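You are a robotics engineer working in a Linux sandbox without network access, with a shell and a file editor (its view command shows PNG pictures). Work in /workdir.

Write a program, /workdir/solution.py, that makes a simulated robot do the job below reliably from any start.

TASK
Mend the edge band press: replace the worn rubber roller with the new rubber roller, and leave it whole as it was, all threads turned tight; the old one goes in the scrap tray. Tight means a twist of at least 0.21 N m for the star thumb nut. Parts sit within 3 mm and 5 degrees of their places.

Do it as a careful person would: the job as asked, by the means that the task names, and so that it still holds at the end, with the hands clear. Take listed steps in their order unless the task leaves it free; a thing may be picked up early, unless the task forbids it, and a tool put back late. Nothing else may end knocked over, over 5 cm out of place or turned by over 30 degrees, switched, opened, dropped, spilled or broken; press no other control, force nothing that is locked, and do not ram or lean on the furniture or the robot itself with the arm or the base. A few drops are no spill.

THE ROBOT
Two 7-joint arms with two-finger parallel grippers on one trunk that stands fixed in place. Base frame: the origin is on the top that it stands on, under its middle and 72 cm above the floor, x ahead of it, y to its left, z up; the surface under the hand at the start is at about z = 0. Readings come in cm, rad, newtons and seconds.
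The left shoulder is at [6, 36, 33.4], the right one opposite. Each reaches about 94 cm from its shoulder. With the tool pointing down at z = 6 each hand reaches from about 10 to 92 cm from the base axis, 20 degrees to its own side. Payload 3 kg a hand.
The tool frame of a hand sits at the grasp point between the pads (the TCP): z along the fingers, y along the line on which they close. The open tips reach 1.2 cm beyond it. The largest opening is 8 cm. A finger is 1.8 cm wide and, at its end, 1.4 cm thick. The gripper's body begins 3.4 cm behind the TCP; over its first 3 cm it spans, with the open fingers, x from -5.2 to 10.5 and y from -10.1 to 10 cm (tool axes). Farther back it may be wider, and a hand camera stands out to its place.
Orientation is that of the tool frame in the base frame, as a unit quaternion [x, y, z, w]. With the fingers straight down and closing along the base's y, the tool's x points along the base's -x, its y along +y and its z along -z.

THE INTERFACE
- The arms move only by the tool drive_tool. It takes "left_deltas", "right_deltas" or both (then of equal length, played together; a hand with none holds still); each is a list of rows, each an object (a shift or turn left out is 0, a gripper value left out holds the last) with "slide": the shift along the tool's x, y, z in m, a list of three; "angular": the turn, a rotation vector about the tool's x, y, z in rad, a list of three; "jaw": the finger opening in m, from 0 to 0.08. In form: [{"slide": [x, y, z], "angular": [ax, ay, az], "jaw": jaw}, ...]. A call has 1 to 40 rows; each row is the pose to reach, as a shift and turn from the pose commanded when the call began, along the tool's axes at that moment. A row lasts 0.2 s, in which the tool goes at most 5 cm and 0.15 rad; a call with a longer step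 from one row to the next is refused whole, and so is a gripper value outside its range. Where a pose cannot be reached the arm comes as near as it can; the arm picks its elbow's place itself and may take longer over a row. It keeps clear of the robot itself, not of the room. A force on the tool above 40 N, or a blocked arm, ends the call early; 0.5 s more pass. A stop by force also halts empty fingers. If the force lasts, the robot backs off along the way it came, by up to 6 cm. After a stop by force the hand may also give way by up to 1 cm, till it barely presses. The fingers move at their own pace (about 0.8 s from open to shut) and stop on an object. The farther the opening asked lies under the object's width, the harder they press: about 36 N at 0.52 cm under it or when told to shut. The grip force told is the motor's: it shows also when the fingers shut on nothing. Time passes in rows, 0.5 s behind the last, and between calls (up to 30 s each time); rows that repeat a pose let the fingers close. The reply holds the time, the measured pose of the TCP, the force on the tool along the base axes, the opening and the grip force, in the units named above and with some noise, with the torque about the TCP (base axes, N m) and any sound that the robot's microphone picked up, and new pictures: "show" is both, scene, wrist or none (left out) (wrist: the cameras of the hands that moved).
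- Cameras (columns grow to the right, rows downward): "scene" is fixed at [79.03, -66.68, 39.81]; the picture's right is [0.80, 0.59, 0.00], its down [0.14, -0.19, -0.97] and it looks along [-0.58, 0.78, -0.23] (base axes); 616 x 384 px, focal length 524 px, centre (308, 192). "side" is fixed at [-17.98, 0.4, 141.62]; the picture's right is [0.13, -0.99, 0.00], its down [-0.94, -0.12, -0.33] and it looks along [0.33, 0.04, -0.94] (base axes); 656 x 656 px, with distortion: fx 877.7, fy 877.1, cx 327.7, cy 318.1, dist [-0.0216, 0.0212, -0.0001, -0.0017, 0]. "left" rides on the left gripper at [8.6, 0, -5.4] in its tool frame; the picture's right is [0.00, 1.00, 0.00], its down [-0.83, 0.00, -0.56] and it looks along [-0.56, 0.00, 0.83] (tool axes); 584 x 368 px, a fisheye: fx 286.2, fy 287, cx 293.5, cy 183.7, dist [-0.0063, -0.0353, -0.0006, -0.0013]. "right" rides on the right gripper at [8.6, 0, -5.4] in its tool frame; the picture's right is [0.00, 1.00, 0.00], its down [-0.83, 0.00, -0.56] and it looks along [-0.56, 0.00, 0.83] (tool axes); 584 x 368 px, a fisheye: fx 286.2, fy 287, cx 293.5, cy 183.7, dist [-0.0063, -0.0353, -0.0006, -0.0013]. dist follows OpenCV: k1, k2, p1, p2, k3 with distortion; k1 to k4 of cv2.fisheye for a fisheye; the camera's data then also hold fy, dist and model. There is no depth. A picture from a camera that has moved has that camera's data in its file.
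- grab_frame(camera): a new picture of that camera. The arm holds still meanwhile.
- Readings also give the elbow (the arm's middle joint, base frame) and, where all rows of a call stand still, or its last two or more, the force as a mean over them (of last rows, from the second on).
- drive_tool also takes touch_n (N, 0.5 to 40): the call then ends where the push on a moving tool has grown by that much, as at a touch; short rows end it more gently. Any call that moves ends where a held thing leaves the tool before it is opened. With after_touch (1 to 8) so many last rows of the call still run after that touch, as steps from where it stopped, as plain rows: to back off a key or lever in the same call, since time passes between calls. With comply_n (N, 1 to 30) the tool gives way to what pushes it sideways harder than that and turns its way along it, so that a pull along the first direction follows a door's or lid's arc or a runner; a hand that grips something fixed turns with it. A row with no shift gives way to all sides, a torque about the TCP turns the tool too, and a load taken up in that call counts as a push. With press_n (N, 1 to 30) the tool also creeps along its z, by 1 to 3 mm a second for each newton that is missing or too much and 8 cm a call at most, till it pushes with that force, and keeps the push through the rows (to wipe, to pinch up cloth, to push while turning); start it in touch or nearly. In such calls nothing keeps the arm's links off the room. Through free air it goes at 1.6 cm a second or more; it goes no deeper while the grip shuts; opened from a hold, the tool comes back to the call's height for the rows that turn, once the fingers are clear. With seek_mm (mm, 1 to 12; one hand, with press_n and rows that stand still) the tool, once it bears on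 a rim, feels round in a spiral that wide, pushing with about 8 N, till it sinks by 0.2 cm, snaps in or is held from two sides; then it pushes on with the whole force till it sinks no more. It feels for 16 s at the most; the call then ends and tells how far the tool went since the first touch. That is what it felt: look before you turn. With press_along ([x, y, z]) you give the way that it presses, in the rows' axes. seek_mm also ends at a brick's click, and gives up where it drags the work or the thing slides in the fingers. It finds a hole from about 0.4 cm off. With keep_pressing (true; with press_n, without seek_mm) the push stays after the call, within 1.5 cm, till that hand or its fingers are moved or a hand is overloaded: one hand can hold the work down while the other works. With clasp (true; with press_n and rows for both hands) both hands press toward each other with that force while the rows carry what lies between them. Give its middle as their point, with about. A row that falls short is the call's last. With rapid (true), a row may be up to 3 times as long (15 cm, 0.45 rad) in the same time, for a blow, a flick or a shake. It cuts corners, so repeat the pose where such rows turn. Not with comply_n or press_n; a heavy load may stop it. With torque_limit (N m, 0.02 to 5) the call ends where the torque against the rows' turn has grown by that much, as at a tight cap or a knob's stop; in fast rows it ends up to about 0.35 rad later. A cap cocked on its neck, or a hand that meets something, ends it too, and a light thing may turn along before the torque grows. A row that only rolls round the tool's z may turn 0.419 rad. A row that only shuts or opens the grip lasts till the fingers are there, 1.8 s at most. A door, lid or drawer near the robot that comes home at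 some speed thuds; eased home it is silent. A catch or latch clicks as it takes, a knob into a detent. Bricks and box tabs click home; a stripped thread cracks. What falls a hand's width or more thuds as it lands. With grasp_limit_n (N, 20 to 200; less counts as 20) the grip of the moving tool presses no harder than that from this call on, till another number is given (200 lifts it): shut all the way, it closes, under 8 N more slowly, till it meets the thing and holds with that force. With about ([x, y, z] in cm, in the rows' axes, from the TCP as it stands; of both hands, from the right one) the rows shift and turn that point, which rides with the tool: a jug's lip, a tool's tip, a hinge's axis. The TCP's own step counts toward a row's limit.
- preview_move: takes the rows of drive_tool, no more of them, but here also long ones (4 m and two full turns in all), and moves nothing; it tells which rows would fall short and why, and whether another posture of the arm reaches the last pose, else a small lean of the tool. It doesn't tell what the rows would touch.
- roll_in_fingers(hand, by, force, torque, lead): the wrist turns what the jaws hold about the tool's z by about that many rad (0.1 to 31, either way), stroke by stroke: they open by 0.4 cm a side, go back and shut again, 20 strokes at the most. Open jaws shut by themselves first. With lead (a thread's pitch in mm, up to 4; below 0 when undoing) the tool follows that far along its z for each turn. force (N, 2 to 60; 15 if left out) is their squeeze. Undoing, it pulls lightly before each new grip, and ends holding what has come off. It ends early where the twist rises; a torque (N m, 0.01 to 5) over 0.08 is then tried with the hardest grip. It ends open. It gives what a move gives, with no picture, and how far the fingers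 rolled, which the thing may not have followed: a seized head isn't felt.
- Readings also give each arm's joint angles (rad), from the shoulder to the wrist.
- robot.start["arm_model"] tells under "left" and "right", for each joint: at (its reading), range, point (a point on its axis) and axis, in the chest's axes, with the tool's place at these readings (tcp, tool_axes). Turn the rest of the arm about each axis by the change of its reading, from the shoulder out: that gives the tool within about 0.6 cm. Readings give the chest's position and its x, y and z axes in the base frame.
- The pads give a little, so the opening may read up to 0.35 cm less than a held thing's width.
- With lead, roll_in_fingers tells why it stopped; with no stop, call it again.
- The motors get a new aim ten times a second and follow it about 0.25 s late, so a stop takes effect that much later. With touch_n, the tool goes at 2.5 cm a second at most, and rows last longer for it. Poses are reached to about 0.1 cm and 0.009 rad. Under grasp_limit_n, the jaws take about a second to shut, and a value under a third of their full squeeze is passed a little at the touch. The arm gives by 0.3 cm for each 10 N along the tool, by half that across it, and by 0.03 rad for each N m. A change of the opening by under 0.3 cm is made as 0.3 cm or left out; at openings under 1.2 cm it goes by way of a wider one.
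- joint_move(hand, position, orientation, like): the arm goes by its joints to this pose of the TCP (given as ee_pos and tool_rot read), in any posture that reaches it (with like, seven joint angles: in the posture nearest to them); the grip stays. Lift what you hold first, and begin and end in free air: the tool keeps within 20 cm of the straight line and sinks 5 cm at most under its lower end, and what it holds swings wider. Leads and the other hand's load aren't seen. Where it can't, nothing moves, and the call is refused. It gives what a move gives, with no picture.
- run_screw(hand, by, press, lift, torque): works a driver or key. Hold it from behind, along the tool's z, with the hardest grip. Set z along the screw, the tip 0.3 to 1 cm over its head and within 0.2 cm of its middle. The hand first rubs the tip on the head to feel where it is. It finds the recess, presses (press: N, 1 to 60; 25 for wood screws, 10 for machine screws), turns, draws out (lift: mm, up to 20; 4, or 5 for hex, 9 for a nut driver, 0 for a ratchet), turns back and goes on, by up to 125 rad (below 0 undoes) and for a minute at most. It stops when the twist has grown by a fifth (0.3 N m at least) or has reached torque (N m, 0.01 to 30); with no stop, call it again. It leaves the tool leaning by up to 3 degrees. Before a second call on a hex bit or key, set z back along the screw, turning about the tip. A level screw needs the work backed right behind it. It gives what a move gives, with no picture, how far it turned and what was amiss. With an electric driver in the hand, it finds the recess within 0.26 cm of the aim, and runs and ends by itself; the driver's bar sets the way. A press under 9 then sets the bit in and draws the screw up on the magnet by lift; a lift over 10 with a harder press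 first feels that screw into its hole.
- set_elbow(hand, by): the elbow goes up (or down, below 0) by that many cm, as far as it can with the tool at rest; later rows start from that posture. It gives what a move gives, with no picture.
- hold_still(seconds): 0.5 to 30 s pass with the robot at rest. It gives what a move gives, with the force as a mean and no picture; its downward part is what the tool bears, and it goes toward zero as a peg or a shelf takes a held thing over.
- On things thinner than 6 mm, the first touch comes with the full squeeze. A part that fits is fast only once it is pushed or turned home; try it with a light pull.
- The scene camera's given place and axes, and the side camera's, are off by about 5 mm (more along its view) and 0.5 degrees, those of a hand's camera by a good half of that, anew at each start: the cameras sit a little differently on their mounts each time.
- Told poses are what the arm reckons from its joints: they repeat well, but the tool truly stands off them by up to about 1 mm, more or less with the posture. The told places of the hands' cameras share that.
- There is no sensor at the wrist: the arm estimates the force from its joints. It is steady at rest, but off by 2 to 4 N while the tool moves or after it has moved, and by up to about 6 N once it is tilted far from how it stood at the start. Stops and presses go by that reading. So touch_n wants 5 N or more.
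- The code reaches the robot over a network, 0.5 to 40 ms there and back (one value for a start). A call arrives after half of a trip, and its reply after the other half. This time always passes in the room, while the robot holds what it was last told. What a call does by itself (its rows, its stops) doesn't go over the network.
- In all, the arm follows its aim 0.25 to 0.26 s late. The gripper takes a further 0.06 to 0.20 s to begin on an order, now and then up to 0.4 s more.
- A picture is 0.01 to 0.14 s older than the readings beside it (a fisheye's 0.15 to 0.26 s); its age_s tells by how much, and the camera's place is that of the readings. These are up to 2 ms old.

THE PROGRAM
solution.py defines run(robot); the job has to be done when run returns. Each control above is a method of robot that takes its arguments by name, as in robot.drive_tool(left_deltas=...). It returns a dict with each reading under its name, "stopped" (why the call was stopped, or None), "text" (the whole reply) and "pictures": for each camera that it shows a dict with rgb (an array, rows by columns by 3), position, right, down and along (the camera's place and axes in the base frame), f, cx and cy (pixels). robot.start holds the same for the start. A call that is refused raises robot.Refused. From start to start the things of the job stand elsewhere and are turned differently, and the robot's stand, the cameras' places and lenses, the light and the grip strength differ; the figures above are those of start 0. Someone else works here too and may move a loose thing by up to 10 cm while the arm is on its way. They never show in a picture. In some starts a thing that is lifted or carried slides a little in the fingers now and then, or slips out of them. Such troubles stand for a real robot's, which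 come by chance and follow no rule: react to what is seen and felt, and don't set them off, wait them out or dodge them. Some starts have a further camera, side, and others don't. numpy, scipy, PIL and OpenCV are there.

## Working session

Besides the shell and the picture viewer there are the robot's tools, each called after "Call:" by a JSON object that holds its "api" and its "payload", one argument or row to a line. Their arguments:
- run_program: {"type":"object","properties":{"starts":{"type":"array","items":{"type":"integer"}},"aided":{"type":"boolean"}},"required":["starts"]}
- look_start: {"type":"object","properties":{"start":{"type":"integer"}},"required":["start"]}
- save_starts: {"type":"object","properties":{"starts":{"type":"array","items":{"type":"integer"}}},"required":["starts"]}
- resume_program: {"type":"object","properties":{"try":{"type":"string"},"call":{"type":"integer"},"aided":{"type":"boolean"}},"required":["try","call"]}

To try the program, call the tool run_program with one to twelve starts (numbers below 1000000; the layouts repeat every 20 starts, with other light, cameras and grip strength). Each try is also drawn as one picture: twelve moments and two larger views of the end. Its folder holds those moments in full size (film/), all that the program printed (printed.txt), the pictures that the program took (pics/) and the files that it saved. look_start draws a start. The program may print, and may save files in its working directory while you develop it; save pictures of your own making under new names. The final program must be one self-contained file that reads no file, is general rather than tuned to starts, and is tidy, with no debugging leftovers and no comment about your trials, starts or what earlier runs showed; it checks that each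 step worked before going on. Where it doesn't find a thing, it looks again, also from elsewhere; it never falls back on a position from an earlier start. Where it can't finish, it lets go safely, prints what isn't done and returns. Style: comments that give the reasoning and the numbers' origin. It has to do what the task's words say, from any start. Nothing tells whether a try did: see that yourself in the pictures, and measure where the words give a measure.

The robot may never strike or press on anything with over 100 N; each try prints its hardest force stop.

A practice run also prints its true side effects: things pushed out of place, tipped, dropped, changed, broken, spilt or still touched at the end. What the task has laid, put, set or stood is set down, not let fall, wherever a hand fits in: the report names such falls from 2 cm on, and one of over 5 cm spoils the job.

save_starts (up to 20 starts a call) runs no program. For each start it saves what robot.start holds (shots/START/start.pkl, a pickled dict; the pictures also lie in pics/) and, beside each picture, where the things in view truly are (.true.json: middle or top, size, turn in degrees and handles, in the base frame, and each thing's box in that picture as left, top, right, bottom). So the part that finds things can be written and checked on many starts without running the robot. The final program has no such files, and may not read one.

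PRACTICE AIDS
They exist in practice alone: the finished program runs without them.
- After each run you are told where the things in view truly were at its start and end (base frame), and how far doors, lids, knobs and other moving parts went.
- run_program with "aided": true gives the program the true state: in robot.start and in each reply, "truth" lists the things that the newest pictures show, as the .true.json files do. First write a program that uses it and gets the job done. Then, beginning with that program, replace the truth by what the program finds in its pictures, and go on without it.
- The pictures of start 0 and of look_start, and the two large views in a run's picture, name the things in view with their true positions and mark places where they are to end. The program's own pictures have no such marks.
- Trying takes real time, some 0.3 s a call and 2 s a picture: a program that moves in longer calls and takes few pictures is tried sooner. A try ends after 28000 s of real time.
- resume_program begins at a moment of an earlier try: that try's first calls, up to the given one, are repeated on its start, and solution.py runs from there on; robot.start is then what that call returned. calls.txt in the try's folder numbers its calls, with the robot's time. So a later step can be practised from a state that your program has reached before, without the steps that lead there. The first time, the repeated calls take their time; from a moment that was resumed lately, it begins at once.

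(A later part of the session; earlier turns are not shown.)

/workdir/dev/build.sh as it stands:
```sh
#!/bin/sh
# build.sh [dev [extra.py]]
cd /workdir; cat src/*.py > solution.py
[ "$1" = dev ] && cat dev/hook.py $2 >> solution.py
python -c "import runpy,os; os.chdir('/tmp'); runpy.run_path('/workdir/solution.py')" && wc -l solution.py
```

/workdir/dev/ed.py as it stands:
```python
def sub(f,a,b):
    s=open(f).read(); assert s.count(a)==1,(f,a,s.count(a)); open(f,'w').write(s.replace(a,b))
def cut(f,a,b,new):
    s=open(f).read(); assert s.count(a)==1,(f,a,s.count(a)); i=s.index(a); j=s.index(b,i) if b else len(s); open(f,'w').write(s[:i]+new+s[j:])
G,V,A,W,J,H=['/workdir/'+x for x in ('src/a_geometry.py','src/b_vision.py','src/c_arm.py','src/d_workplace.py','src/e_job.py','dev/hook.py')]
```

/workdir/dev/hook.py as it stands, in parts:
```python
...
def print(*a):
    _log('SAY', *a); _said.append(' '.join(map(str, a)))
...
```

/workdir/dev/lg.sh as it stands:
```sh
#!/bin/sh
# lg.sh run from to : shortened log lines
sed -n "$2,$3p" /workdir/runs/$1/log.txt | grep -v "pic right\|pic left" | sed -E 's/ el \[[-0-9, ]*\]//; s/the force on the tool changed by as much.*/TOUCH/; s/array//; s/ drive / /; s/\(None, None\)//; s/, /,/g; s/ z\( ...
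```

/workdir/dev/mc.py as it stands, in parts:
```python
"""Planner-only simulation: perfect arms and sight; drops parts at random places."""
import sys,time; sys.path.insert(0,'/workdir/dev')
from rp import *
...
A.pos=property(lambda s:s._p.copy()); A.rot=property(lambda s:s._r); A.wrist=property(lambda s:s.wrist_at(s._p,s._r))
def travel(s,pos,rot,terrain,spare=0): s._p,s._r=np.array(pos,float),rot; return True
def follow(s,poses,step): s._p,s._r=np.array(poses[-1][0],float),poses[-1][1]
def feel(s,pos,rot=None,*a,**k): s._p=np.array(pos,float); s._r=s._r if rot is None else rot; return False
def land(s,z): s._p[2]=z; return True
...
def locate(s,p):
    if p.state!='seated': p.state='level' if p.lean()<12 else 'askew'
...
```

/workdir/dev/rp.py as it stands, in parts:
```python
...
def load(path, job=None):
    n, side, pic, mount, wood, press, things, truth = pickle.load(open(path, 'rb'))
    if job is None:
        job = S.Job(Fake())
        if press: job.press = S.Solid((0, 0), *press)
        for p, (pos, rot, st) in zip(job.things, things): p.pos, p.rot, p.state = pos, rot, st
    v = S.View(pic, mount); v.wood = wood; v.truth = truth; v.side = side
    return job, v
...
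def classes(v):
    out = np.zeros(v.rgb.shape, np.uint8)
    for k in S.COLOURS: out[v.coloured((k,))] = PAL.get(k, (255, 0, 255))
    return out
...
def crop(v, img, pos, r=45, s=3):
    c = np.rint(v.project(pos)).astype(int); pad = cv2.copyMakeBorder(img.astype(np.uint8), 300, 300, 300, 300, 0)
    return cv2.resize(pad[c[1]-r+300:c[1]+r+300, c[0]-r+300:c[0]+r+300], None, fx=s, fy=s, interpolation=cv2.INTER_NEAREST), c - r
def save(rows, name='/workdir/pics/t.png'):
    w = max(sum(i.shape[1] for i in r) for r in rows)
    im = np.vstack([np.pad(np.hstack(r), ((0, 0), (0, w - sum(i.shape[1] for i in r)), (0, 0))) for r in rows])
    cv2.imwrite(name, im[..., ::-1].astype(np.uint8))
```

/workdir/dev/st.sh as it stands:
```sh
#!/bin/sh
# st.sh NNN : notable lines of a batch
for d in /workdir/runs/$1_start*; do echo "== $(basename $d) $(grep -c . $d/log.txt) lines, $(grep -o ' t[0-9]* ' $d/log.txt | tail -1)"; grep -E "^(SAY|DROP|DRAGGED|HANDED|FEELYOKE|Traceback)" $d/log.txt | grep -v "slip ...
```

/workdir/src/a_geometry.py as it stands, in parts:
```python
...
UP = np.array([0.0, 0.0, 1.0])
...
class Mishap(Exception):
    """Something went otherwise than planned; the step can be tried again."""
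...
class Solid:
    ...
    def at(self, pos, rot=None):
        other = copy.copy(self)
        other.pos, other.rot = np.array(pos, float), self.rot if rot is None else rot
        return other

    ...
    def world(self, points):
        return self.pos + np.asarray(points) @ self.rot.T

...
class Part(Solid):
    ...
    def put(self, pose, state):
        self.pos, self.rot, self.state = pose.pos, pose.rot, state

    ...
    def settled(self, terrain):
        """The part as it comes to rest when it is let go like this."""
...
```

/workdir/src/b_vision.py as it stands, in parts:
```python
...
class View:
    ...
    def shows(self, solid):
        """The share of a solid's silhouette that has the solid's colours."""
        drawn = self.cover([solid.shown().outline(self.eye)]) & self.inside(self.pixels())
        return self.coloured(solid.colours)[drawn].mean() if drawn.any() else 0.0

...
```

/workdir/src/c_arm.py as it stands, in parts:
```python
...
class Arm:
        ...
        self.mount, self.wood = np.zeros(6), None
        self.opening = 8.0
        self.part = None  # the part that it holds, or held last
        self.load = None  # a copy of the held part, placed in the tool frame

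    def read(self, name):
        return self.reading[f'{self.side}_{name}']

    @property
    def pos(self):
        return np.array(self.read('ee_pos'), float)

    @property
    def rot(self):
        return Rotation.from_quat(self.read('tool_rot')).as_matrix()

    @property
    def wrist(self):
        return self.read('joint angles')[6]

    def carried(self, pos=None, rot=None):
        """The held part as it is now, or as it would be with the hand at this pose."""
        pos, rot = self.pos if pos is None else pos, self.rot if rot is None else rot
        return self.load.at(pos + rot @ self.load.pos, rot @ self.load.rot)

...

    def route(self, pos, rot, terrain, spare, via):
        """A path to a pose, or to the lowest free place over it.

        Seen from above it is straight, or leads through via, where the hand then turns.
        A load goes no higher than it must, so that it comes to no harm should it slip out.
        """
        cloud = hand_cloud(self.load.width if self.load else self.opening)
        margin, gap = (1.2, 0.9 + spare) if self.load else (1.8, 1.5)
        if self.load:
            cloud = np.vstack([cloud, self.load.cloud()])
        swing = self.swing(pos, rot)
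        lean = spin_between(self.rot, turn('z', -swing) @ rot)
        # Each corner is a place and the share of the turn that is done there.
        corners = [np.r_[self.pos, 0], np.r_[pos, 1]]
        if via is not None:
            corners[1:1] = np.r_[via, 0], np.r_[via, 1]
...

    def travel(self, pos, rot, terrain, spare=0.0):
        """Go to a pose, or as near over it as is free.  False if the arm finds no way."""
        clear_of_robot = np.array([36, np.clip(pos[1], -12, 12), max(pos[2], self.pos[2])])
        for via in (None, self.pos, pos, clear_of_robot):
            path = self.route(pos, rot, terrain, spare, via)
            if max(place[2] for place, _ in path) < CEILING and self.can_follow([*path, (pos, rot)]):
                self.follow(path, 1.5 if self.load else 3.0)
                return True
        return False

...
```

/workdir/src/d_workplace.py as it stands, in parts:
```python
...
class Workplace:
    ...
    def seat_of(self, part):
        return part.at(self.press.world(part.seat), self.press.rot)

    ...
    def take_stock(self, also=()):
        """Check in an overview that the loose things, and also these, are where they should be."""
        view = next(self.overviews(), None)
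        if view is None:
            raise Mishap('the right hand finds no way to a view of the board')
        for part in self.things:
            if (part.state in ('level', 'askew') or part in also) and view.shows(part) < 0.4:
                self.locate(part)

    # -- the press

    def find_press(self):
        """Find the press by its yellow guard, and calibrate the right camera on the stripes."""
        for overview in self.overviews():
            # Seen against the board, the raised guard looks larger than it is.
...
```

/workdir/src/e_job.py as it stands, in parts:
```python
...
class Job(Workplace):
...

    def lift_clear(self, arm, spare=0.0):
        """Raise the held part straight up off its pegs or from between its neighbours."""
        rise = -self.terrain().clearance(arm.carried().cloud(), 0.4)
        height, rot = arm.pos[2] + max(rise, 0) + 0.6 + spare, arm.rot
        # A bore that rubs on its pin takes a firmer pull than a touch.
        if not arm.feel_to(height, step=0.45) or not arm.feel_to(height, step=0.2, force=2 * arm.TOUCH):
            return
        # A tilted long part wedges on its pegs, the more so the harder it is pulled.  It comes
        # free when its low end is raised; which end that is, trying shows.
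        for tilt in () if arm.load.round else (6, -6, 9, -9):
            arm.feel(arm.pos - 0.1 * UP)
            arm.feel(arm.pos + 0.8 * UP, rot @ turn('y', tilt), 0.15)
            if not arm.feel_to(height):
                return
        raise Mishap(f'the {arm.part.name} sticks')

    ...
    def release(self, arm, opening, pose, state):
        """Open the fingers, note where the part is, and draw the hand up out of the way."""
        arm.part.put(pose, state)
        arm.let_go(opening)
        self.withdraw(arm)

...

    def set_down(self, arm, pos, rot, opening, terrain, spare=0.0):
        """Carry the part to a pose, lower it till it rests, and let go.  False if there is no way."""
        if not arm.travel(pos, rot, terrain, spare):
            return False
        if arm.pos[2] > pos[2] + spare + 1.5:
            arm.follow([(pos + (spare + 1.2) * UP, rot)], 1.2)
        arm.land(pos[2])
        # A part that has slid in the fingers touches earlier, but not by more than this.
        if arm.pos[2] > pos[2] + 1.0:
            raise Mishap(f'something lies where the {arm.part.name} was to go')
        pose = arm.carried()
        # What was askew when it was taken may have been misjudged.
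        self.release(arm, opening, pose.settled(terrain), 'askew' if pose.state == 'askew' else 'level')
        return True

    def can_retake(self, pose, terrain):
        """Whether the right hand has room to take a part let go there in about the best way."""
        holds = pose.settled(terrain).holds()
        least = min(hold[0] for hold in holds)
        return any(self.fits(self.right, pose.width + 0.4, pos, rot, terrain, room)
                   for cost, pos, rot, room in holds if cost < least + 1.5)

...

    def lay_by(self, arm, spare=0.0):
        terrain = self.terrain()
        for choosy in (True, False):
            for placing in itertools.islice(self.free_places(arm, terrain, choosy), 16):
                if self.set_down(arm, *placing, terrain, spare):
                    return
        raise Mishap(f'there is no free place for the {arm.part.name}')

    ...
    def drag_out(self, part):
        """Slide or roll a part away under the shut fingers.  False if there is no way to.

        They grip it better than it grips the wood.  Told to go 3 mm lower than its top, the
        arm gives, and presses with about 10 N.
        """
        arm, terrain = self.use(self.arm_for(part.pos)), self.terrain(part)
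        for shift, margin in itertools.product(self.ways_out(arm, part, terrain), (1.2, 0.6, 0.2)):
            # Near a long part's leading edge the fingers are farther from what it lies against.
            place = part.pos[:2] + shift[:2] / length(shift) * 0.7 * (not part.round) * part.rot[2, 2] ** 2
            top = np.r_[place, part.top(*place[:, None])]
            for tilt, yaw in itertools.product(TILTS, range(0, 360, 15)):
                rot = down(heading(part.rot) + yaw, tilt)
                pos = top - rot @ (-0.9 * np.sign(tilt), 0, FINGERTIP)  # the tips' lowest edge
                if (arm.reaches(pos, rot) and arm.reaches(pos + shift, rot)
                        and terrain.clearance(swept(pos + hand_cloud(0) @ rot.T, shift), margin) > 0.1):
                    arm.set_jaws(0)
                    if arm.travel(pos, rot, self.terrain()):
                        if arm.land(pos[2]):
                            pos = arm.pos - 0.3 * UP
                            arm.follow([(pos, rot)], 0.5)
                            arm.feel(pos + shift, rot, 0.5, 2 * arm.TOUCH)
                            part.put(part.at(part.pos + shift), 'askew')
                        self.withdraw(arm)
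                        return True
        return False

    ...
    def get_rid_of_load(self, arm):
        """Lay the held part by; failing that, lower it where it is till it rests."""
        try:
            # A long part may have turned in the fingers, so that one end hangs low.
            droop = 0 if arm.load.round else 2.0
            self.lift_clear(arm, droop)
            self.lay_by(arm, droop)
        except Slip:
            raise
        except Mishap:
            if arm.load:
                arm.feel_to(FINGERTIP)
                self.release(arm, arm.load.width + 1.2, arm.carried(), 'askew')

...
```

```bash
cd /workdir; cat > /tmp/e7.py <<'EOF'
import sys; sys.path.insert(0,'/workdir/dev')
from ed import *
sub(A,'''    def carried(self, pos=None, rot=None):''','''    @property
    def droop(self):
        """How much lower than reckoned the held part may hang, if it was taken askew."""
        return 2.0 if self.load.state == 'askew' else 0.0

    def carried(self, pos=None, rot=None):''')
sub(A,"def route(self, pos, rot, terrain, spare, via):","def route(self, pos, rot, terrain, via):")
sub(A,"(1.2, 0.9 + spare)","(1.2, 0.9 + self.droop)")
sub(A,"def travel(self, pos, rot, terrain, spare=0.0):","def travel(self, pos, rot, terrain):")
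sub(A,"self.route(pos, rot, terrain, spare, via)","self.route(pos, rot, terrain, via)")
sub(J,"def lift_clear(self, arm, spare=0.0):","def lift_clear(self, arm):")
sub(J,"+ 0.6 + spare, arm.rot","+ 0.6 + arm.droop, arm.rot")
cut(J,"    def set_down(self","    def can_retake",'''    def set_down(self, arm, pos, rot, opening, terrain):
        """Carry the part to a pose, lower it till it rests, and let go.  False if there is no way."""
        if not arm.travel(pos, rot, terrain):
            return False
        # A part that has slid in the fingers touches earlier, but not higher than this.
        highest = pos[2] + 1.0 + arm.droop
        if arm.pos[2] > highest + 0.5:
            arm.follow([(np.r_[pos[:2], highest + 0.2], rot)], 1.2)
        arm.land(pos[2])
        if arm.pos[2] > highest:
            raise Mishap(f'something lies where the {arm.part.name} was to go')
        # What was askew when it was taken may have been misjudged.
        self.release(arm, opening, arm.carried().settled(terrain), 'askew' if arm.droop else 'level')
        return True

''')
sub(J,"def lay_by(self, arm, spare=0.0):","def lay_by(self, arm):")
sub(J,"self.set_down(arm, *placing, terrain, spare)","self.set_down(arm, *placing, terrain)")
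sub(J,'''            # A long part may have turned in the fingers, so that one end hangs low.
            droop = 0 if arm.load.round else 2.0
            self.lift_clear(arm, droop)
            self.lay_by(arm, droop)
''','''            arm.load.state = 'askew'  # it may have turned in the fingers
            self.lift_clear(arm)
            self.lay_by(arm)
''')
sub(J,'''                        if arm.land(pos[2]):
                            pos = arm.pos - 0.3 * UP
                            arm.follow([(pos, rot)], 0.5)
                            arm.feel(pos + shift, rot, 0.5, 2 * arm.TOUCH)
                            part.put(part.at(part.pos + shift), 'askew')
''','''                        arm.land(pos[2])
                        pos = arm.pos - 0.3 * UP
                        arm.follow([(pos, rot)], 0.5)
                        arm.feel(pos + shift, rot, 0.5, 2 * arm.TOUCH)
                        part.put(part.at(part.pos + shift), 'askew')
''')
sub(W,'''            if (part.state in ('level', 'askew') or part in also) and view.shows(part) < 0.4:
                self.locate(part)
''','''            if (part.state in ('level', 'askew') or part in also) and view.shows(part) < 0.4:
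                last_seen = copy.copy(part)
                try:
                    self.locate(part)
                except Stuck:
                    # Another part may lie on it; it is looked for again when it is needed.
                    part.put(last_seen, 'askew')
''')
sub('/workdir/dev/mc.py',"def travel(s,pos,rot,terrain,spare=0)","def travel(s,pos,rot,terrain)")
EOF
python /tmp/e7.py; grep -n "spare" src/*.py; dev/build.sh dev
```

```text
1964 solution.py
```

Call:
{"api": "run_program", "payload": {
  "starts": [60,61,62,63,64,65,66,67,68,69],
  "aided": true
}}

```text
start 60: the program ran to its end; ended at 448 s after 259 calls; force stops 0; side effects: none; picture: runs/025_start60/film.png
truly, at the start (base frame, cm): steel roller middle [22.9, 13.0, 6.8], turned -90.0 degrees; steel roller middle [22.9, 3.0, 6.8], turned -90.0 degrees; new rubber roller middle [15.7, -11.3, 3.8], turned 124.0 degrees; brass collar middle [22.9, 8.0, 8.8], turned -90.0 degrees; roller yoke middle [22.9, 8.0, 9.8], turned -90.0 degrees; finger guard middle [22.9, 8.0, 12.3], turned -90.0 degrees; star thumb nut middle [22.9, 17.8, 13.6], turned -90.0 degrees; star thumb nut middle [22.9, -1.8, 13.6], turned -90.0 degrees; worn rubber roller middle [22.9, 8.0, 6.2], turned -90.0 degrees; scrap top [23.9, -24.0, 2.2], turned -90.0 degrees; press leaflet middle [59.4, 30.5, 13.3], turned -90.0 degrees; lid middle [76.0, 6.0, 23.6], turned 70.0 degrees; hinge leaflet middle [59.4, -14.5, 13.3], turned -90.0 degrees; white spirit bottle middle [76.0, 6.0, 12.2], turned 70.0 degrees; rough pine batten middle [81.0, -28.2, 1.4], turned 90.0 degrees
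truly, at the end (base frame, cm): steel roller middle [22.9, 12.9, 6.8], turned -90.0 degrees; steel roller middle [22.9, 2.9, 6.8], turned -90.0 degrees; new rubber roller middle [32.8, -10.2, 3.8], turned 125.0 degrees; brass collar middle [22.9, 7.9, 8.8], turned -87.0 degrees; roller yoke middle [35.9, 8.0, 2.2], turned -90.0 degrees; spacer sleeve middle [43.0, -12.0, 2.7], turned -90.0 degrees; spacer sleeve middle [33.0, -17.1, 2.7], turned -54.0 degrees; finger guard middle [42.9, 7.9, 2.1], turned -90.0 degrees; star thumb nut middle [37.9, -14.1, 2.9], turned 25.0 degrees; star thumb nut middle [38.9, -8.0, 2.9], turned 145.0 degrees; worn rubber roller middle [22.9, 7.9, 6.2], turned -90.0 degrees; scrap top [23.9, -24.0, 2.2], turned -90.0 degrees
2 messages; last: Stopped, as the brass collar is not to be found.  Not done: brass collar taken off, worn roller put in the scrap tray, new roller put on, brass collar

start 61: the program ran to its end; ended at 1145 s after 621 calls; force stops 1, the hardest at 40 N; side effects: none; picture: runs/025_start61/film.png
truly, at the start (base frame, cm): steel roller middle [22.9, 23.0, 6.8], turned -90.0 degrees; steel roller middle [22.9, 13.0, 6.8], turned -90.0 degrees; new rubber roller middle [19.9, -1.0, 3.8], turned -90.0 degrees; brass collar middle [22.9, 18.0, 8.8], turned -90.0 degrees; roller yoke middle [22.9, 18.0, 9.8], turned -90.0 degrees; spacer sleeve middle [22.9, 27.8, 11.1], turned -90.0 degrees; spacer sleeve middle [22.9, 8.2, 11.1], turned -90.0 degrees; finger guard middle [22.9, 18.0, 12.3], turned -90.0 degrees; star thumb nut middle [22.9, 27.8, 13.6], turned -90.0 degrees; star thumb nut middle [22.9, 8.2, 13.6], turned -90.0 degrees; worn rubber roller middle [22.9, 18.0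, 6.2], turned -90.0 degrees; scrap top [23.9, -14.0, 2.2], turned -90.0 degrees; hinge leaflet middle [59.4, -4.5, 13.3], turned -90.0 degrees; lid middle [76.0, 16.0, 23.6], turned 70.0 degrees; press leaflet middle [59.4, 40.5, 13.3], turned -90.0 degrees; white spirit bottle middle [76.0, 16.0, 12.2], turned 70.0 degrees
truly, at the end (base frame, cm): steel roller middle [22.9, 23.0, 6.8], turned -90.0 degrees; steel roller middle [22.9, 13.0, 6.8], turned -90.0 degrees; new rubber roller middle [22.9, 18.0, 6.2], turned -71.0 degrees; brass collar middle [22.8, 18.0, 8.8], turned -36.0 degrees; roller yoke middle [22.9, 18.0, 9.8], turned -90.0 degrees; spacer sleeve middle [22.9, 27.7, 11.1], turned -102.0 degrees; spacer sleeve middle [22.8, 8.2, 11.1], turned -81.0 degrees; finger guard middle [22.8, 18.0, 12.3], turned -90.0 degrees; star thumb nut middle [22.9, 27.8, 13.6], turned 29.0 degrees; star thumb nut middle [22.9, 8.2, 13.6], turned -123.0 degrees; worn rubber roller middle [24.0, -14.5, 4.2], turned -90.0 degrees; scrap top [23.9, -14.1, 2.2], turned -90.0 degrees; lid middle [76.0, 16.0, 23.6], turned 70.0 degrees
1 messages; last: The press is mended, and the worn roller is in the scrap tray.

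start 62: the program ran to its end; ended at 1094 s after 589 calls; force stops 0; side effects: none; picture: runs/025_start62/film.png
truly, at the start (base frame, cm): steel roller middle [27.9, 18.0, 6.8], turned -90.0 degrees; steel roller middle [27.9, 8.0, 6.8], turned -90.0 degrees; new rubber roller middle [19.8, -5.6, 3.8], turned -106.0 degrees; brass collar middle [27.9, 13.0, 8.8], turned -90.0 degrees; roller yoke middle [27.9, 13.0, 9.8], turned -90.0 degrees; spacer sleeve middle [27.9, 22.8, 11.1], turned -90.0 degrees; spacer sleeve middle [27.9, 3.2, 11.1], turned -90.0 degrees; finger guard middle [27.9, 13.0, 12.3], turned -90.0 degrees; star thumb nut middle [27.9, 22.8, 13.6], turned -90.0 degrees; star thumb nut middle [27.9, 3.2, 13.6], turned -90.0 degrees; worn rubber roller middle [27.9, 13.0, 6.2], turned -90.0 degrees; scrap top [28.9, -19.0, 2.2], turned -90.0 degrees; hinge leaflet middle [64.4, -9.5, 13.3], turned -90.0 degrees; lid middle [81.0, 11.0, 23.6], turned 70.0 degrees; press leaflet middle [64.4, 35.5, 13.3], turned -90.0 degrees; white spirit bottle middle [81.0, 11.0, 12.2], turned 70.0 degrees
truly, at the end (base frame, cm): steel roller middle [27.9, 17.9, 6.8], turned -90.0 degrees; steel roller middle [27.9, 7.9, 6.8], turned -90.0 degrees; new rubber roller middle [27.9, 13.0, 6.2], turned -86.0 degrees; brass collar middle [27.8, 12.9, 8.8], turned -91.0 degrees; roller yoke middle [27.9, 13.0, 9.8], turned -90.0 degrees; spacer sleeve middle [27.9, 22.7, 11.1], turned -120.0 degrees; spacer sleeve middle [27.8, 3.1, 11.1], turned -20.0 degrees; finger guard middle [27.9, 13.0, 12.3], turned -90.0 degrees; star thumb nut middle [27.9, 22.7, 13.6], turned 28.0 degrees; star thumb nut middle [27.9, 3.1, 13.6],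 turned -114.0 degrees; worn rubber roller middle [29.1, -19.5, 4.2], turned -110.0 degrees; scrap top [29.0, -19.1, 2.2], turned -90.0 degrees
1 messages; last: The press is mended, and the worn roller is in the scrap tray.

start 63: the program ran to its end; ended at 1157 s after 638 calls; force stops 0; side effects: none; picture: runs/025_start63/film.png
truly, at the start (base frame, cm): steel roller middle [22.9, 23.0, 6.8], turned -90.0 degrees; steel roller middle [22.9, 13.0, 6.8], turned -90.0 degrees; new rubber roller middle [22.9, -3.7, 3.8], turned 96.0 degrees; brass collar middle [22.9, 18.0, 8.8], turned -90.0 degrees; roller yoke middle [22.9, 18.0, 9.8], turned -90.0 degrees; spacer sleeve middle [22.9, 27.8, 11.1], turned -90.0 degrees; spacer sleeve middle [22.9, 8.2, 11.1], turned -90.0 degrees; finger guard middle [22.9, 18.0, 12.3], turned -90.0 degrees; star thumb nut middle [22.9, 27.8, 13.6], turned -90.0 degrees; star thumb nut middle [22.9, 8.2, 13.6], turned -90.0 degrees; worn rubber roller middle [22.9, 18.0, 6.2], turned -90.0 degrees; scrap top [23.9, -14.0, 2.2], turned -90.0 degrees; press leaflet middle [59.4, 40.5, 13.3], turned -90.0 degrees; lid middle [76.0, 16.0, 23.6], turned 70.0 degrees; hinge leaflet middle [59.4, -4.5, 13.3], turned -90.0 degrees; white spirit bottle middle [76.0, 16.0, 12.2], turned 70.0 degrees
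truly, at the end (base frame, cm): steel roller middle [22.9, 22.9, 6.8], turned -90.0 degrees; steel roller middle [22.9, 12.9, 6.8], turned -90.0 degrees; new rubber roller middle [22.9, 18.0, 6.2], turned 116.0 degrees; brass collar middle [23.0, 17.9, 8.8], turned -89.0 degrees; roller yoke middle [23.0, 17.9, 9.8], turned -90.0 degrees; spacer sleeve middle [23.0, 27.8, 11.1], turned -122.0 degrees; spacer sleeve middle [23.0, 8.1, 11.1], turned -178.0 degrees; finger guard middle [23.0, 17.9, 12.3], turned -90.0 degrees; star thumb nut middle [23.0, 27.7, 13.6], turned 51.0 degrees; star thumb nut middle [22.9, 8.1, 13.6], turned -124.0 degrees; worn rubber roller middle [23.8, -14.3, 4.2], turned -111.0 degrees; scrap top [23.9, -14.0, 2.2], turned -90.0 degrees; lid middle [76.0, 16.0, 23.6], turned 70.0 degrees
1 messages; last: The press is mended, and the worn roller is in the scrap tray.

start 64: the program ran to its end; ended at 1133 s after 645 calls; force stops 0; side effects: none; picture: runs/025_start64/film.png
truly, at the start (base frame, cm): steel roller middle [27.9, 13.0, 6.8], turned -90.0 degrees; steel roller middle [27.9, 3.0, 6.8], turned -90.0 degrees; new rubber roller middle [32.5, -12.5, 3.8], turned -171.0 degrees; brass collar middle [27.9, 8.0, 8.8], turned -90.0 degrees; roller yoke middle [27.9, 8.0, 9.8], turned -90.0 degrees; spacer sleeve middle [27.9, 17.8, 11.1], turned -90.0 degrees; spacer sleeve middle [27.9, -1.8, 11.1], turned -90.0 degrees; finger guard middle [27.9, 8.0, 12.3], turned -90.0 degrees; star thumb nut middle [27.9, 17.8, 13.6], turned -90.0 degrees; star thumb nut middle [27.9, -1.8, 13.6], turned -90.0 degrees; worn rubber roller middle [27.9, 8.0, 6.2], turned -90.0 degrees; scrap top [28.9, -24.0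, 2.2], turned -90.0 degrees; press leaflet middle [64.4, 30.5, 13.3], turned -90.0 degrees; hinge leaflet middle [64.4, -14.5, 13.3], turned -90.0 degrees; lid middle [81.0, 6.0, 23.6], turned 70.0 degrees; scrap tray middle [28.9, -24.0, 3.6], turned -90.0 degrees
truly, at the end (base frame, cm): steel roller middle [27.9, 13.0, 6.8], turned -90.0 degrees; steel roller middle [27.9, 3.0, 6.8], turned -90.0 degrees; new rubber roller middle [27.9, 8.0, 6.2], turned 169.0 degrees; brass collar middle [27.9, 7.9, 8.8], turned -100.0 degrees; roller yoke middle [27.9, 8.0, 9.8], turned -90.0 degrees; spacer sleeve middle [27.9, 17.7, 11.1], turned -31.0 degrees; spacer sleeve middle [27.9, -1.9, 11.1], turned -80.0 degrees; finger guard middle [27.9, 8.0, 12.3], turned -90.0 degrees; star thumb nut middle [27.9, 17.8, 13.6], turned -78.0 degrees; star thumb nut middle [27.9, -1.8, 13.6], turned -107.0 degrees; worn rubber roller middle [28.7, -24.1, 4.2], turned -80.0 degrees; scrap top [29.0, -24.1, 2.2], turned -90.0 degrees
3 messages; last: The press is mended, and the worn roller is in the scrap tray.

start 65: the program ran to its end; ended at 1109 s after 591 calls; force stops 1, the hardest at 40 N; side effects: none; picture: runs/025_start65/film.png
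truly, at the start (base frame, cm): steel roller middle [27.9, 18.0, 6.8], turned -90.0 degrees; steel roller middle [27.9, 8.0, 6.8], turned -90.0 degrees; new rubber roller middle [20.7, -8.2, 3.8], turned -132.0 degrees; brass collar middle [27.9, 13.0, 8.8], turned -90.0 degrees; roller yoke middle [27.9, 13.0, 9.8], turned -90.0 degrees; finger guard middle [27.9, 13.0, 12.3], turned -90.0 degrees; star thumb nut middle [27.9, 22.8, 13.6], turned -90.0 degrees; star thumb nut middle [27.9, 3.2, 13.6], turned -90.0 degrees; worn rubber roller middle [27.9, 13.0, 6.2], turned -90.0 degrees; scrap top [28.9, -19.0, 2.2], turned -90.0 degrees; hinge leaflet middle [64.4, -9.5, 13.3], turned -90.0 degrees; press leaflet middle [64.4, 35.5, 13.3], turned -90.0 degrees; lid middle [81.0, 11.0, 23.6], turned 70.0 degrees; press job board middle [36.9, 13.0, 1.9], turned -90.0 degrees; scrap tray middle [28.9, -19.0, 3.6], turned -90.0 degrees; white spirit bottle middle [81.0, 11.0, 12.2], turned 70.0 degrees
truly, at the end (base frame, cm): steel roller middle [27.9, 18.0, 6.8], turned -90.0 degrees; steel roller middle [27.9, 8.0, 6.8], turned -90.0 degrees; new rubber roller middle [27.9, 13.0, 6.2], turned -112.0 degrees; brass collar middle [27.9, 13.0, 8.8], turned -101.0 degrees; roller yoke middle [27.9, 13.0, 9.8], turned -90.0 degrees; spacer sleeve middle [28.0, 3.2, 11.1], turned -59.0 degrees; finger guard middle [28.0, 13.0, 12.3], turned -90.0 degrees; star thumb nut middle [27.9, 22.8, 13.6], turned -158.0 degrees; star thumb nut middle [27.9, 3.2, 13.6], turned -111.0 degrees; worn rubber roller middle [29.1, -18.8, 4.2], turned -109.0 degrees; scrap top [28.9, -19.1, 2.2], turned -90.0 degrees
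1 messages; last: The press is mended, and the worn roller is in the scrap tray.

start 66: the program ran to its end; ended at 1063 s after 589 calls; force stops 0; side effects: none; picture: runs/025_start66/film.png
truly, at the start (base frame, cm): steel roller middle [22.9, 23.0, 6.8], turned -90.0 degrees; steel roller middle [22.9, 13.0, 6.8], turned -90.0 degrees; new rubber roller middle [15.1, 1.4, 3.8], turned 167.0 degrees; brass collar middle [22.9, 18.0, 8.8], turned -90.0 degrees; roller yoke middle [22.9, 18.0, 9.8], turned -90.0 degrees; spacer sleeve middle [22.9, 27.8, 11.1], turned -90.0 degrees; spacer sleeve middle [22.9, 8.2, 11.1], turned -90.0 degrees; finger guard middle [22.9, 18.0, 12.3], turned -90.0 degrees; star thumb nut middle [22.9, 27.8, 13.6], turned -90.0 degrees; star thumb nut middle [22.9, 8.2, 13.6], turned -90.0 degrees; worn rubber roller middle [22.9, 18.0, 6.2], turned -90.0 degrees; scrap top [27.2, -7.4, 2.2], turned 51.0 degrees; press leaflet middle [59.4, 40.5, 13.3], turned -90.0 degrees; hinge leaflet middle [59.4, -4.5, 13.3], turned -90.0 degrees; lid middle [76.0, 16.0, 23.6], turned 70.0 degrees; white spirit bottle middle [76.0, 16.0, 12.2], turned 70.0 degrees
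truly, at the end (base frame, cm): steel roller middle [22.9, 22.9, 6.8], turned -90.0 degrees; steel roller middle [22.9, 12.9, 6.8], turned -90.0 degrees; new rubber roller middle [22.9, 17.9, 6.2], turned 177.0 degrees; brass collar middle [22.9, 17.9, 8.8], turned -60.0 degrees; roller yoke middle [22.9, 17.9, 9.8], turned -90.0 degrees; spacer sleeve middle [22.8, 27.7, 11.1], turned 159.0 degrees; spacer sleeve middle [22.9, 8.1, 11.1], turned -119.0 degrees; finger guard middle [22.8, 18.0, 12.3], turned -90.0 degrees; star thumb nut middle [22.9, 27.7, 13.6], turned -42.0 degrees; star thumb nut middle [22.9, 8.1, 13.6], turned -94.0 degrees; worn rubber roller middle [27.2, -7.4, 4.2], turned -40.0 degrees; scrap top [27.2, -7.4, 2.2], turned 51.0 degrees; lid middle [76.0, 16.0, 23.6], turned 70.0 degrees
1 messages; last: The press is mended, and the worn roller is in the scrap tray.

start 67: the program ran to its end; ended at 1420 s after 815 calls; force stops 0; side effects: none; picture: runs/025_start67/film.png
truly, at the start (base frame, cm): steel roller middle [27.9, 8.0, 6.8], turned -90.0 degrees; steel roller middle [27.9, -2.0, 6.8], turned -90.0 degrees; new rubber roller middle [15.2, -18.4, 2.2], turned 94.0 degrees; brass collar middle [27.9, 3.0, 8.8], turned -90.0 degrees; roller yoke middle [27.9, 3.0, 9.8], turned -90.0 degrees; spacer sleeve middle [27.9, -6.8, 11.1], turned -90.0 degrees; finger guard middle [27.9, 3.0, 12.3], turned -90.0 degrees; star thumb nut middle [27.9, 12.8, 13.6], turned -90.0 degrees; star thumb nut middle [27.9, -6.8, 13.6], turned -90.0 degrees; worn rubber roller middle [27.9, 3.0, 6.2], turned -90.0 degrees; scrap top [29.9, -21.3, 2.2], turned 6.0 degrees; press leaflet middle [64.4, 25.5, 13.3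], turned -90.0 degrees; lid middle [81.0, 1.0, 23.6], turned 70.0 degrees; hinge leaflet middle [64.4, -19.5, 13.3], turned -90.0 degrees; white spirit bottle middle [81.0, 1.0, 12.2], turned 70.0 degrees; press job board middle [36.9, 3.0, 1.9], turned -90.0 degrees
truly, at the end (base frame, cm): steel roller middle [27.8, 7.9, 6.8], turned -90.0 degrees; steel roller middle [27.8, -2.0, 6.8], turned -90.0 degrees; new rubber roller middle [27.8, 2.9, 6.2], turned -41.0 degrees; brass collar middle [27.8, 2.9, 8.8], turned -59.0 degrees; roller yoke middle [27.8, 3.0, 9.8], turned -90.0 degrees; finger guard middle [27.8, 2.9, 12.3], turned -90.0 degrees; star thumb nut middle [27.8, 12.8, 13.6], turned -102.0 degrees; star thumb nut middle [27.8, -6.8, 13.6], turned 139.0 degrees; worn rubber roller middle [29.9, -21.5, 4.2], turned -91.0 degrees; scrap top [29.9, -21.4, 2.2], turned 6.0 degrees
1 messages; last: The press is mended, and the worn roller is in the scrap tray.

start 68: the program ran to its end; ended at 1275 s after 720 calls; force stops 0; side effects: none; picture: runs/025_start68/film.png
truly, at the start (base frame, cm): steel roller middle [27.9, 18.0, 6.8], turned -90.0 degrees; steel roller middle [27.9, 8.0, 6.8], turned -90.0 degrees; new rubber roller middle [26.1, -8.3, 3.8], turned -45.0 degrees; brass collar middle [27.9, 13.0, 8.8], turned -90.0 degrees; roller yoke middle [27.9, 13.0, 9.8], turned -90.0 degrees; spacer sleeve middle [27.9, 22.8, 11.1], turned -90.0 degrees; finger guard middle [27.9, 13.0, 12.3], turned -90.0 degrees; star thumb nut middle [27.9, 22.8, 13.6], turned -90.0 degrees; star thumb nut middle [27.9, 3.2, 13.6], turned -90.0 degrees; worn rubber roller middle [27.9, 13.0, 6.2], turned -90.0 degrees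; scrap top [28.9, -19.0, 2.2], turned -90.0 degrees; press leaflet middle [64.4, 35.5, 13.3], turned -90.0 degrees; hinge leaflet middle [64.4, -9.5, 13.3], turned -90.0 degrees; lid middle [81.0, 11.0, 23.6], turned 70.0 degrees; scrap tray middle [28.9, -19.0, 3.6], turned -90.0 degrees; press job board middle [36.9, 13.0, 1.9], turned -90.0 degrees
truly, at the end (base frame, cm): steel roller middle [27.9, 18.0, 6.8], turned -90.0 degrees; steel roller middle [27.9, 8.0, 6.8], turned -90.0 degrees; new rubber roller middle [27.9, 13.0, 6.2], turned -65.0 degrees; brass collar middle [27.9, 13.0, 8.8], turned -111.0 degrees; roller yoke middle [27.9, 13.0, 9.8], turned -90.0 degrees; spacer sleeve middle [27.8, 22.8, 11.1], turned -111.0 degrees; spacer sleeve middle [27.9, 3.1, 11.1], turned -23.0 degrees; finger guard middle [27.9, 13.0, 12.3], turned -90.0 degrees; star thumb nut middle [27.9, 22.8, 13.6], turned -69.0 degrees; star thumb nut middle [27.9, 3.2, 13.6], turned -2.0 degrees; worn rubber roller middle [21.9, -22.6, 4.2], turned 107.0 degrees; scrap top [21.5, -22.7, 2.2], turned -78.0 degrees
3 messages; last: The press is mended, and the worn roller is in the scrap tray.

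start 69: the program ran to its end; ended at 1176 s after 645 calls; force stops 0; side effects: none; picture: runs/025_start69/film.png
truly, at the start (base frame, cm): steel roller middle [22.9, 23.0, 6.8], turned -90.0 degrees; steel roller middle [22.9, 13.0, 6.8], turned -90.0 degrees; new rubber roller middle [27.5, -2.9, 3.8], turned -19.0 degrees; brass collar middle [22.9, 18.0, 8.8], turned -90.0 degrees; roller yoke middle [22.9, 18.0, 9.8], turned -90.0 degrees; spacer sleeve middle [22.9, 27.8, 11.1], turned -90.0 degrees; spacer sleeve middle [22.9, 8.2, 11.1], turned -90.0 degrees; finger guard middle [22.9, 18.0, 12.3], turned -90.0 degrees; star thumb nut middle [22.9, 27.8, 13.6], turned -90.0 degrees; star thumb nut middle [22.9, 8.2, 13.6], turned -90.0 degrees; worn rubber roller middle [22.9, 18.0, 6.2], turned -90.0 degrees; scrap top [23.9, -14.0, 2.2], turned -90.0 degrees; lid middle [76.0, 16.0, 23.6], turned 70.0 degrees; hinge leaflet middle [59.4, -4.5, 13.3], turned -90.0 degrees; press leaflet middle [59.4, 40.5, 13.3], turned -90.0 degrees; white spirit bottle middle [76.0, 16.0, 12.2], turned 70.0 degrees
truly, at the end (base frame, cm): steel roller middle [22.9, 23.0, 6.8], turned -90.0 degrees; steel roller middle [22.9, 13.0, 6.8], turned -90.0 degrees; new rubber roller middle [22.9, 18.0, 6.2], turned -38.0 degrees; brass collar middle [22.9, 18.0, 8.8], turned -91.0 degrees; roller yoke middle [22.9, 18.0, 9.8], turned -90.0 degrees; spacer sleeve middle [22.8, 27.8, 11.1], turned -100.0 degrees; spacer sleeve middle [22.9, 8.1, 11.1], turned -147.0 degrees; finger guard middle [22.8, 18.0, 12.3], turned -90.0 degrees; star thumb nut middle [22.9, 27.8, 13.6], turned -71.0 degrees; star thumb nut middle [22.9, 8.2, 13.6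], turned -129.0 degrees; worn rubber roller middle [24.1, -14.1, 4.2], turned -90.0 degrees; scrap top [23.9, -14.0, 2.2], turned -90.0 degrees; lid middle [76.0, 16.0, 23.6], turned 70.0 degrees
truly, parts that move: clamp screw turns from 0 (shut) to 1080 (open) degrees: 0 at the start, 0 to 0 on the way, 0 at the end
1 messages; last: The press is mended, and the worn roller is in the scrap tray.
```

```bash
cd /workdir; dev/st.sh 025 130; n=$(grep -n "STEP.*take_off brass" runs/025_start60/log.txt | head -1 | cut -d: -f1); dev/lg.sh 025_start60 $n $((n+60)) 170; grep -n "passed its limit" runs/025_*/log.txt | cut -c1-250
```

```text
== 025_start60 212 lines,  t448 
  ~the brass collar slipped out of the fingers.
SAY Stopped, as the brass collar is not to be found.  Not done: brass collar taken off, worn roller put in the scrap tray, new rol
== 025_start61 533 lines,  t1145 
SAY The press is mended, and the worn roller is in the scrap tray.
== 025_start62 505 lines,  t1094 
SAY The press is mended, and the worn roller is in the scrap tray.
== 025_start63 545 lines,  t1157 
SAY The press is mended, and the worn roller is in the scrap tray.
== 025_start64 549 lines,  t1133 
  ~the yoke slipped out of the fingers.
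  ~the finger guard slipped out of the fingers.
SAY The press is mended, and the worn roller is in the scrap tray.
== 025_start65 506 lines,  t1108 
SAY The press is mended, and the worn roller is in the scrap tray.
== 025_start66 514 lines,  t1063 
SAY The press is mended, and the worn roller is in the scrap tray.
== 025_start67 676 lines,  t1420 
DRAGGED spacer sleeve [ 51.6 -25.9   2.4] True
SAY The press is mended, and the worn roller is in the scrap tray.
== 025_start68 601 lines,  t1275 
  ~something lies where the worn roller was to go.
  ~the brass collar slipped out of the fingers.
SAY The press is mended, and the worn roller is in the scrap tray.
== 025_start69 556 lines,  t1176 
SAY The press is mended, and the worn roller is in the scrap tray.
STEP 210 t391 take_off brass collar
212 t394 r 14 [31.98,-2.09,35.98] yaw -0.25 z(-0.427 0.003) F [-0.1,0.7,0.0] gap 3.99 q [0.712,0.689] 
215 t397 r 2 [31.98,-2.08,35.97] yaw -0.25 z(-0.427 0.003) F [0.1,0.7,-0.2] gap 4.29 q [0.714,0.689] 
217 t400 r 12 [22.95,7.93,13.2] yaw 70.05 F [-0.6,-0.1,0.1] gap 4.29 q [0.892,0.042] 
218 t402 r 7 T [22.82,7.89,10.17] yaw 70.05 F [-0.9,-0.2,0.0] gap 4.29 q [0.967,0.073] 
219 t403 r 2 T [22.85,7.9,9.95] yaw 70.05 F [-1.4,0.3,0.1] gap 4.29 q [0.96,0.059] 
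220 t404 r 3 T [22.8,7.93,9.46] yaw 70.05 F [-0.3,-0.1,1.2] gap 4.29 q [0.976,0.089] 
221 t406 r 2 [22.82,7.93,9.47] yaw 70.05 F [-0.3,-0.2,1.3] gap 2.74 q [0.976,0.089] 
222 t409 r 7 T [22.86,7.85,12.4] yaw 69.80 F [0.9,-0.5,0.0] gap 2.05 q [0.956,0.052] the held thing left the too 
SAY Trying again,as the brass collar slipped out of the fingers.
223 t410 r 2 [22.85,7.85,12.4] yaw 69.80 F [0.8,-0.4,-0.4] gap 4.03 q [0.956,0.052] 
224 t411 r 3 [22.77,7.84,14.46] yaw 69.80 F [-0.1,0.3,-0.8] gap 4.03 q [0.949,0.031] 
226 t414 r 11 [31.93,-2.03,36.04] yaw 0.11 z(-0.420 -0.000) F [-0.8,0.1,-0.3] gap 4.03 q [0.717,0.691] 
230 t418 r 8 [23.87,7.8,20.49] yaw -0.23 F [0.0,0.0,-1.5] gap 4.03 q [0.831,1.178] 
EXAM brass collar False askew [22.86 7.84 11.1 ] lean 0 yaw -0.14 ('TRUE',[22.9,7.9,8.8],0,-87.0,'err',([-0.04,-0.06, 2.3 ]))
234 t421 r 8 [31.98,-2.12,35.97] yaw 0.11 z(-0.422 -0.000) F [-0.7,0.4,-0.4] gap 4.03 q [0.681,0.681] 
238 t424 r 6 [24.84,7.9,36.03] yaw 0.11 z(-0.422 -0.000) F [-0.3,0.1,-0.5] gap 4.03 q [0.778,0.887] 
239 t426 joint r 0 [24.82,7.89,36.05] yaw 0.11 z(-0.422 -0.000) F [-0.9,-0.5,-0.2] gap 4.03 q [1.251,0.922] 
243 t429 r 6 [38.86,9.94,35.98] yaw 0.09 z(-0.424 0.002) F [-0.4,-0.1,-0.2] gap 4.03 q [1.234,0.712] 
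247 t433 r 11 [30.9,-16.09,36.04] yaw 0.09 z(-0.422 0.002) F [0.2,0.2,1.3] gap 4.03 q [1.091,0.71] 
248 t435 joint r 0 [30.85,-16.06,36.03] yaw 0.09 z(-0.424 0.002) F [-0.2,0.3,0.9] gap 4.03 q [0.658,0.531] 
252 t439 r 13 [31.87,19.95,35.94] yaw 0.22 z(-0.422 -0.001) F [-0.2,0.4,-0.3] gap 4.03 q [0.866,0.981] 
SAY Stopped,as the brass collar is not to be found. Not done: brass collar taken off,worn roller put in the scrap tray,new roller put on,brass collar put on,yoke put on,s
256 t442 r 5 [31.9,19.92,38.06] yaw -0.00 F [-0.3,0.1,-0.9] gap 4.03 q [0.979,1.159] 
258 t447 r 22 [55.92,-36.05,54.12] yaw -0.00 F [-0.8,0.5,-1.3] gap 4.03 q [0.565,0.073] 
259 t448 joint r 0 [56.01,-36.02,54.05] yaw -0.00 F [0.7,0.2,-0.5] gap 4.03 q [0.672,0.091] 
runs/025_start61/log.txt:342:405 t690 drive r 40  [22.79, 17.94, 13.27] yaw 90.00 z(0.003 0.000) F [0.3, -2.9, 3.9] gap 2.79 q [0.698, -0.049] el [18, -20, 60] the force on the tool passed its limit at 40 N (the readings 
runs/025_start65/log.txt:37:53 t59 drive r 2  [27.96, 3.2, 14.3] yaw -24.96 z(0.003 0.005) F [-0.6, 0.8, -0.9] gap 3.12 q [0.559, 1.543] el [12, -28, 64] the force on the tool passed its limit at 40 N (the readings 
```

```bash
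cd /workdir; ls runs/025_start60/v02*; grep -n "STEP.*scrap\|STEP.*put_on brass\|STEP.*put_on yoke" runs/025_start62/log.txt; ls runs/025_start62/v02* runs/025_start62/v03[0-4]*; cat > /tmp/t.py <<'EOF'
import sys; sys.path.insert(0,'/workdir/dev')
from rp import *
import glob
rows=[[],[]]
for f in sys.argv[1:]:
    job,v=load(f); p=job.press.world([0,0,8.5])
    a,o=crop(v,v.rgb,p,50,3); b,_=crop(v,classes(v),p,50,3)
    rows[0].append(a); rows[1].append(b)
save(rows)
EOF
```

```text
runs/025_start60/v0214.pkl
runs/025_start60/v0228.pkl
runs/025_start60/v0232.pkl
runs/025_start60/v0236.pkl
runs/025_start60/v0241.pkl
runs/025_start60/v0245.pkl
runs/025_start60/v0250.pkl
runs/025_start60/v0254.pkl
174:STEP 201 t376 scrap worn roller
276:STEP 327 t563 put_on brass collar
301:STEP 355 t601 put_on yoke
runs/025_start62/v0206.pkl
runs/025_start62/v0217.pkl
runs/025_start62/v0221.pkl
runs/025_start62/v0255.pkl
runs/025_start62/v0265.pkl
runs/025_start62/v0290.pkl
runs/025_start62/v0294.pkl
runs/025_start62/v0304.pkl
runs/025_start62/v0308.pkl
runs/025_start62/v0312.pkl
runs/025_start62/v0331.pkl
runs/025_start62/v0335.pkl
runs/025_start62/v0339.pkl
```

```bash
cd /workdir; python /tmp/t.py runs/025_start60/v0232.pkl runs/025_start60/v0236.pkl runs/025_start62/v0290.pkl runs/025_start62/v0335.pkl
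```

```text
(no output)
```

View /workdir/pics/t.png

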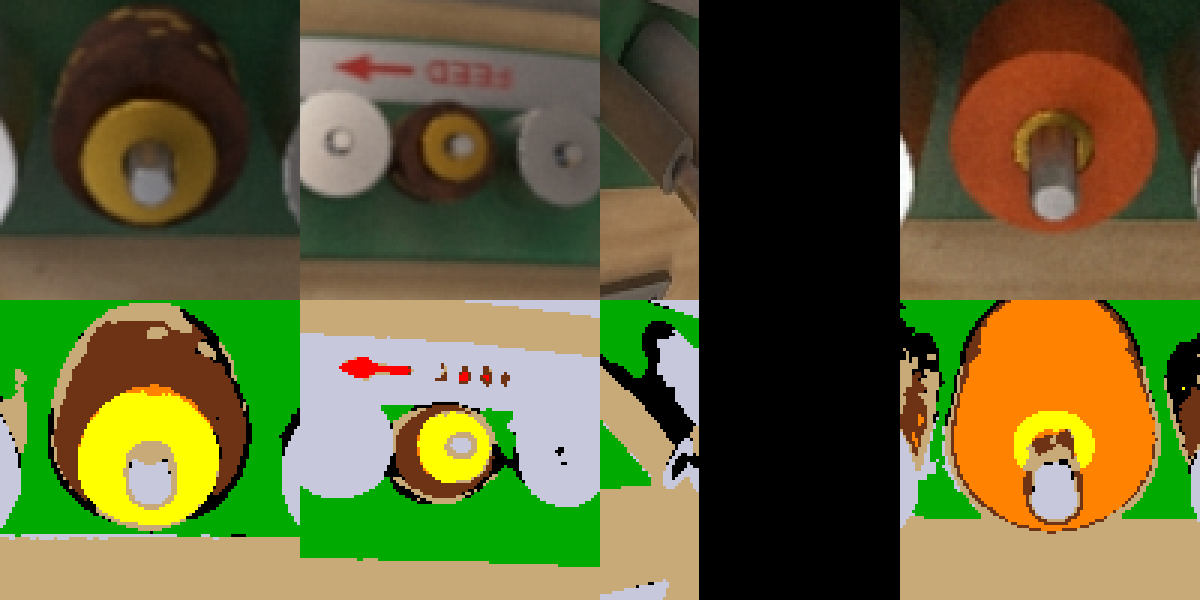

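```bash
cd /workdir; cat > /tmp/t.py <<'EOF'
import sys; sys.path.insert(0,'/workdir/dev')
from rp import *
import glob,re
rows=[[],[],[],[]]
for run in ['025_start61','025_start62','025_start63','025_start65','025_start66','025_start67']:
    L=open(f'runs/{run}/log.txt').read().split('\n')
    n=[int(l.split()[1]) for l in L if l.startswith('STEP') and 'put_on spacer' in l][1]
    fs=sorted(f for f in glob.glob(f'runs/{run}/v*.pkl') if int(f[-8:-4])>n)
    for f in fs[:4]:
        job,v=load(f)
        if np.linalg.norm(v.eye[:2]-job.press.pos[:2])<10 and v.eye[2]<30: break
    for k,y in enumerate((9.8,-9.8)):
        p=job.press.world([0,y*0.85,10.5])
        a,o=crop(v,v.rgb,p,50,2)
        d=np.clip((v.tint[...,2]-v.wood[2]+2.5)/2.5*255,0,255); 
        d=cv2.applyColorMap(d.astype(np.uint8),cv2.COLORMAP_JET)[...,::-1]
        b,_=crop(v,d,p,50,2)
        rows[2*k].append(a); rows[2*k+1].append(b)
    print(run,[round(v.shows(job.seat_of(s)),2) for s in job.spacers],[s.state for s in job.spacers])
save(rows)
EOF
python /tmp/t.py
```

```text
025_start61 [np.float64(0.09), np.float64(0.75)] ['level', 'seated']
025_start62 [np.float64(0.12), np.float64(0.78)] ['level', 'seated']
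025_start63 [np.float64(0.06), np.float64(0.71)] ['level', 'seated']
025_start65 [np.float64(0.09), np.float64(0.76)] ['level', 'seated']
025_start66 [np.float64(0.07), np.float64(0.77)] ['level', 'seated']
025_start67 [np.float64(0.04), np.float64(0.6)] ['unknown', 'seated']
```

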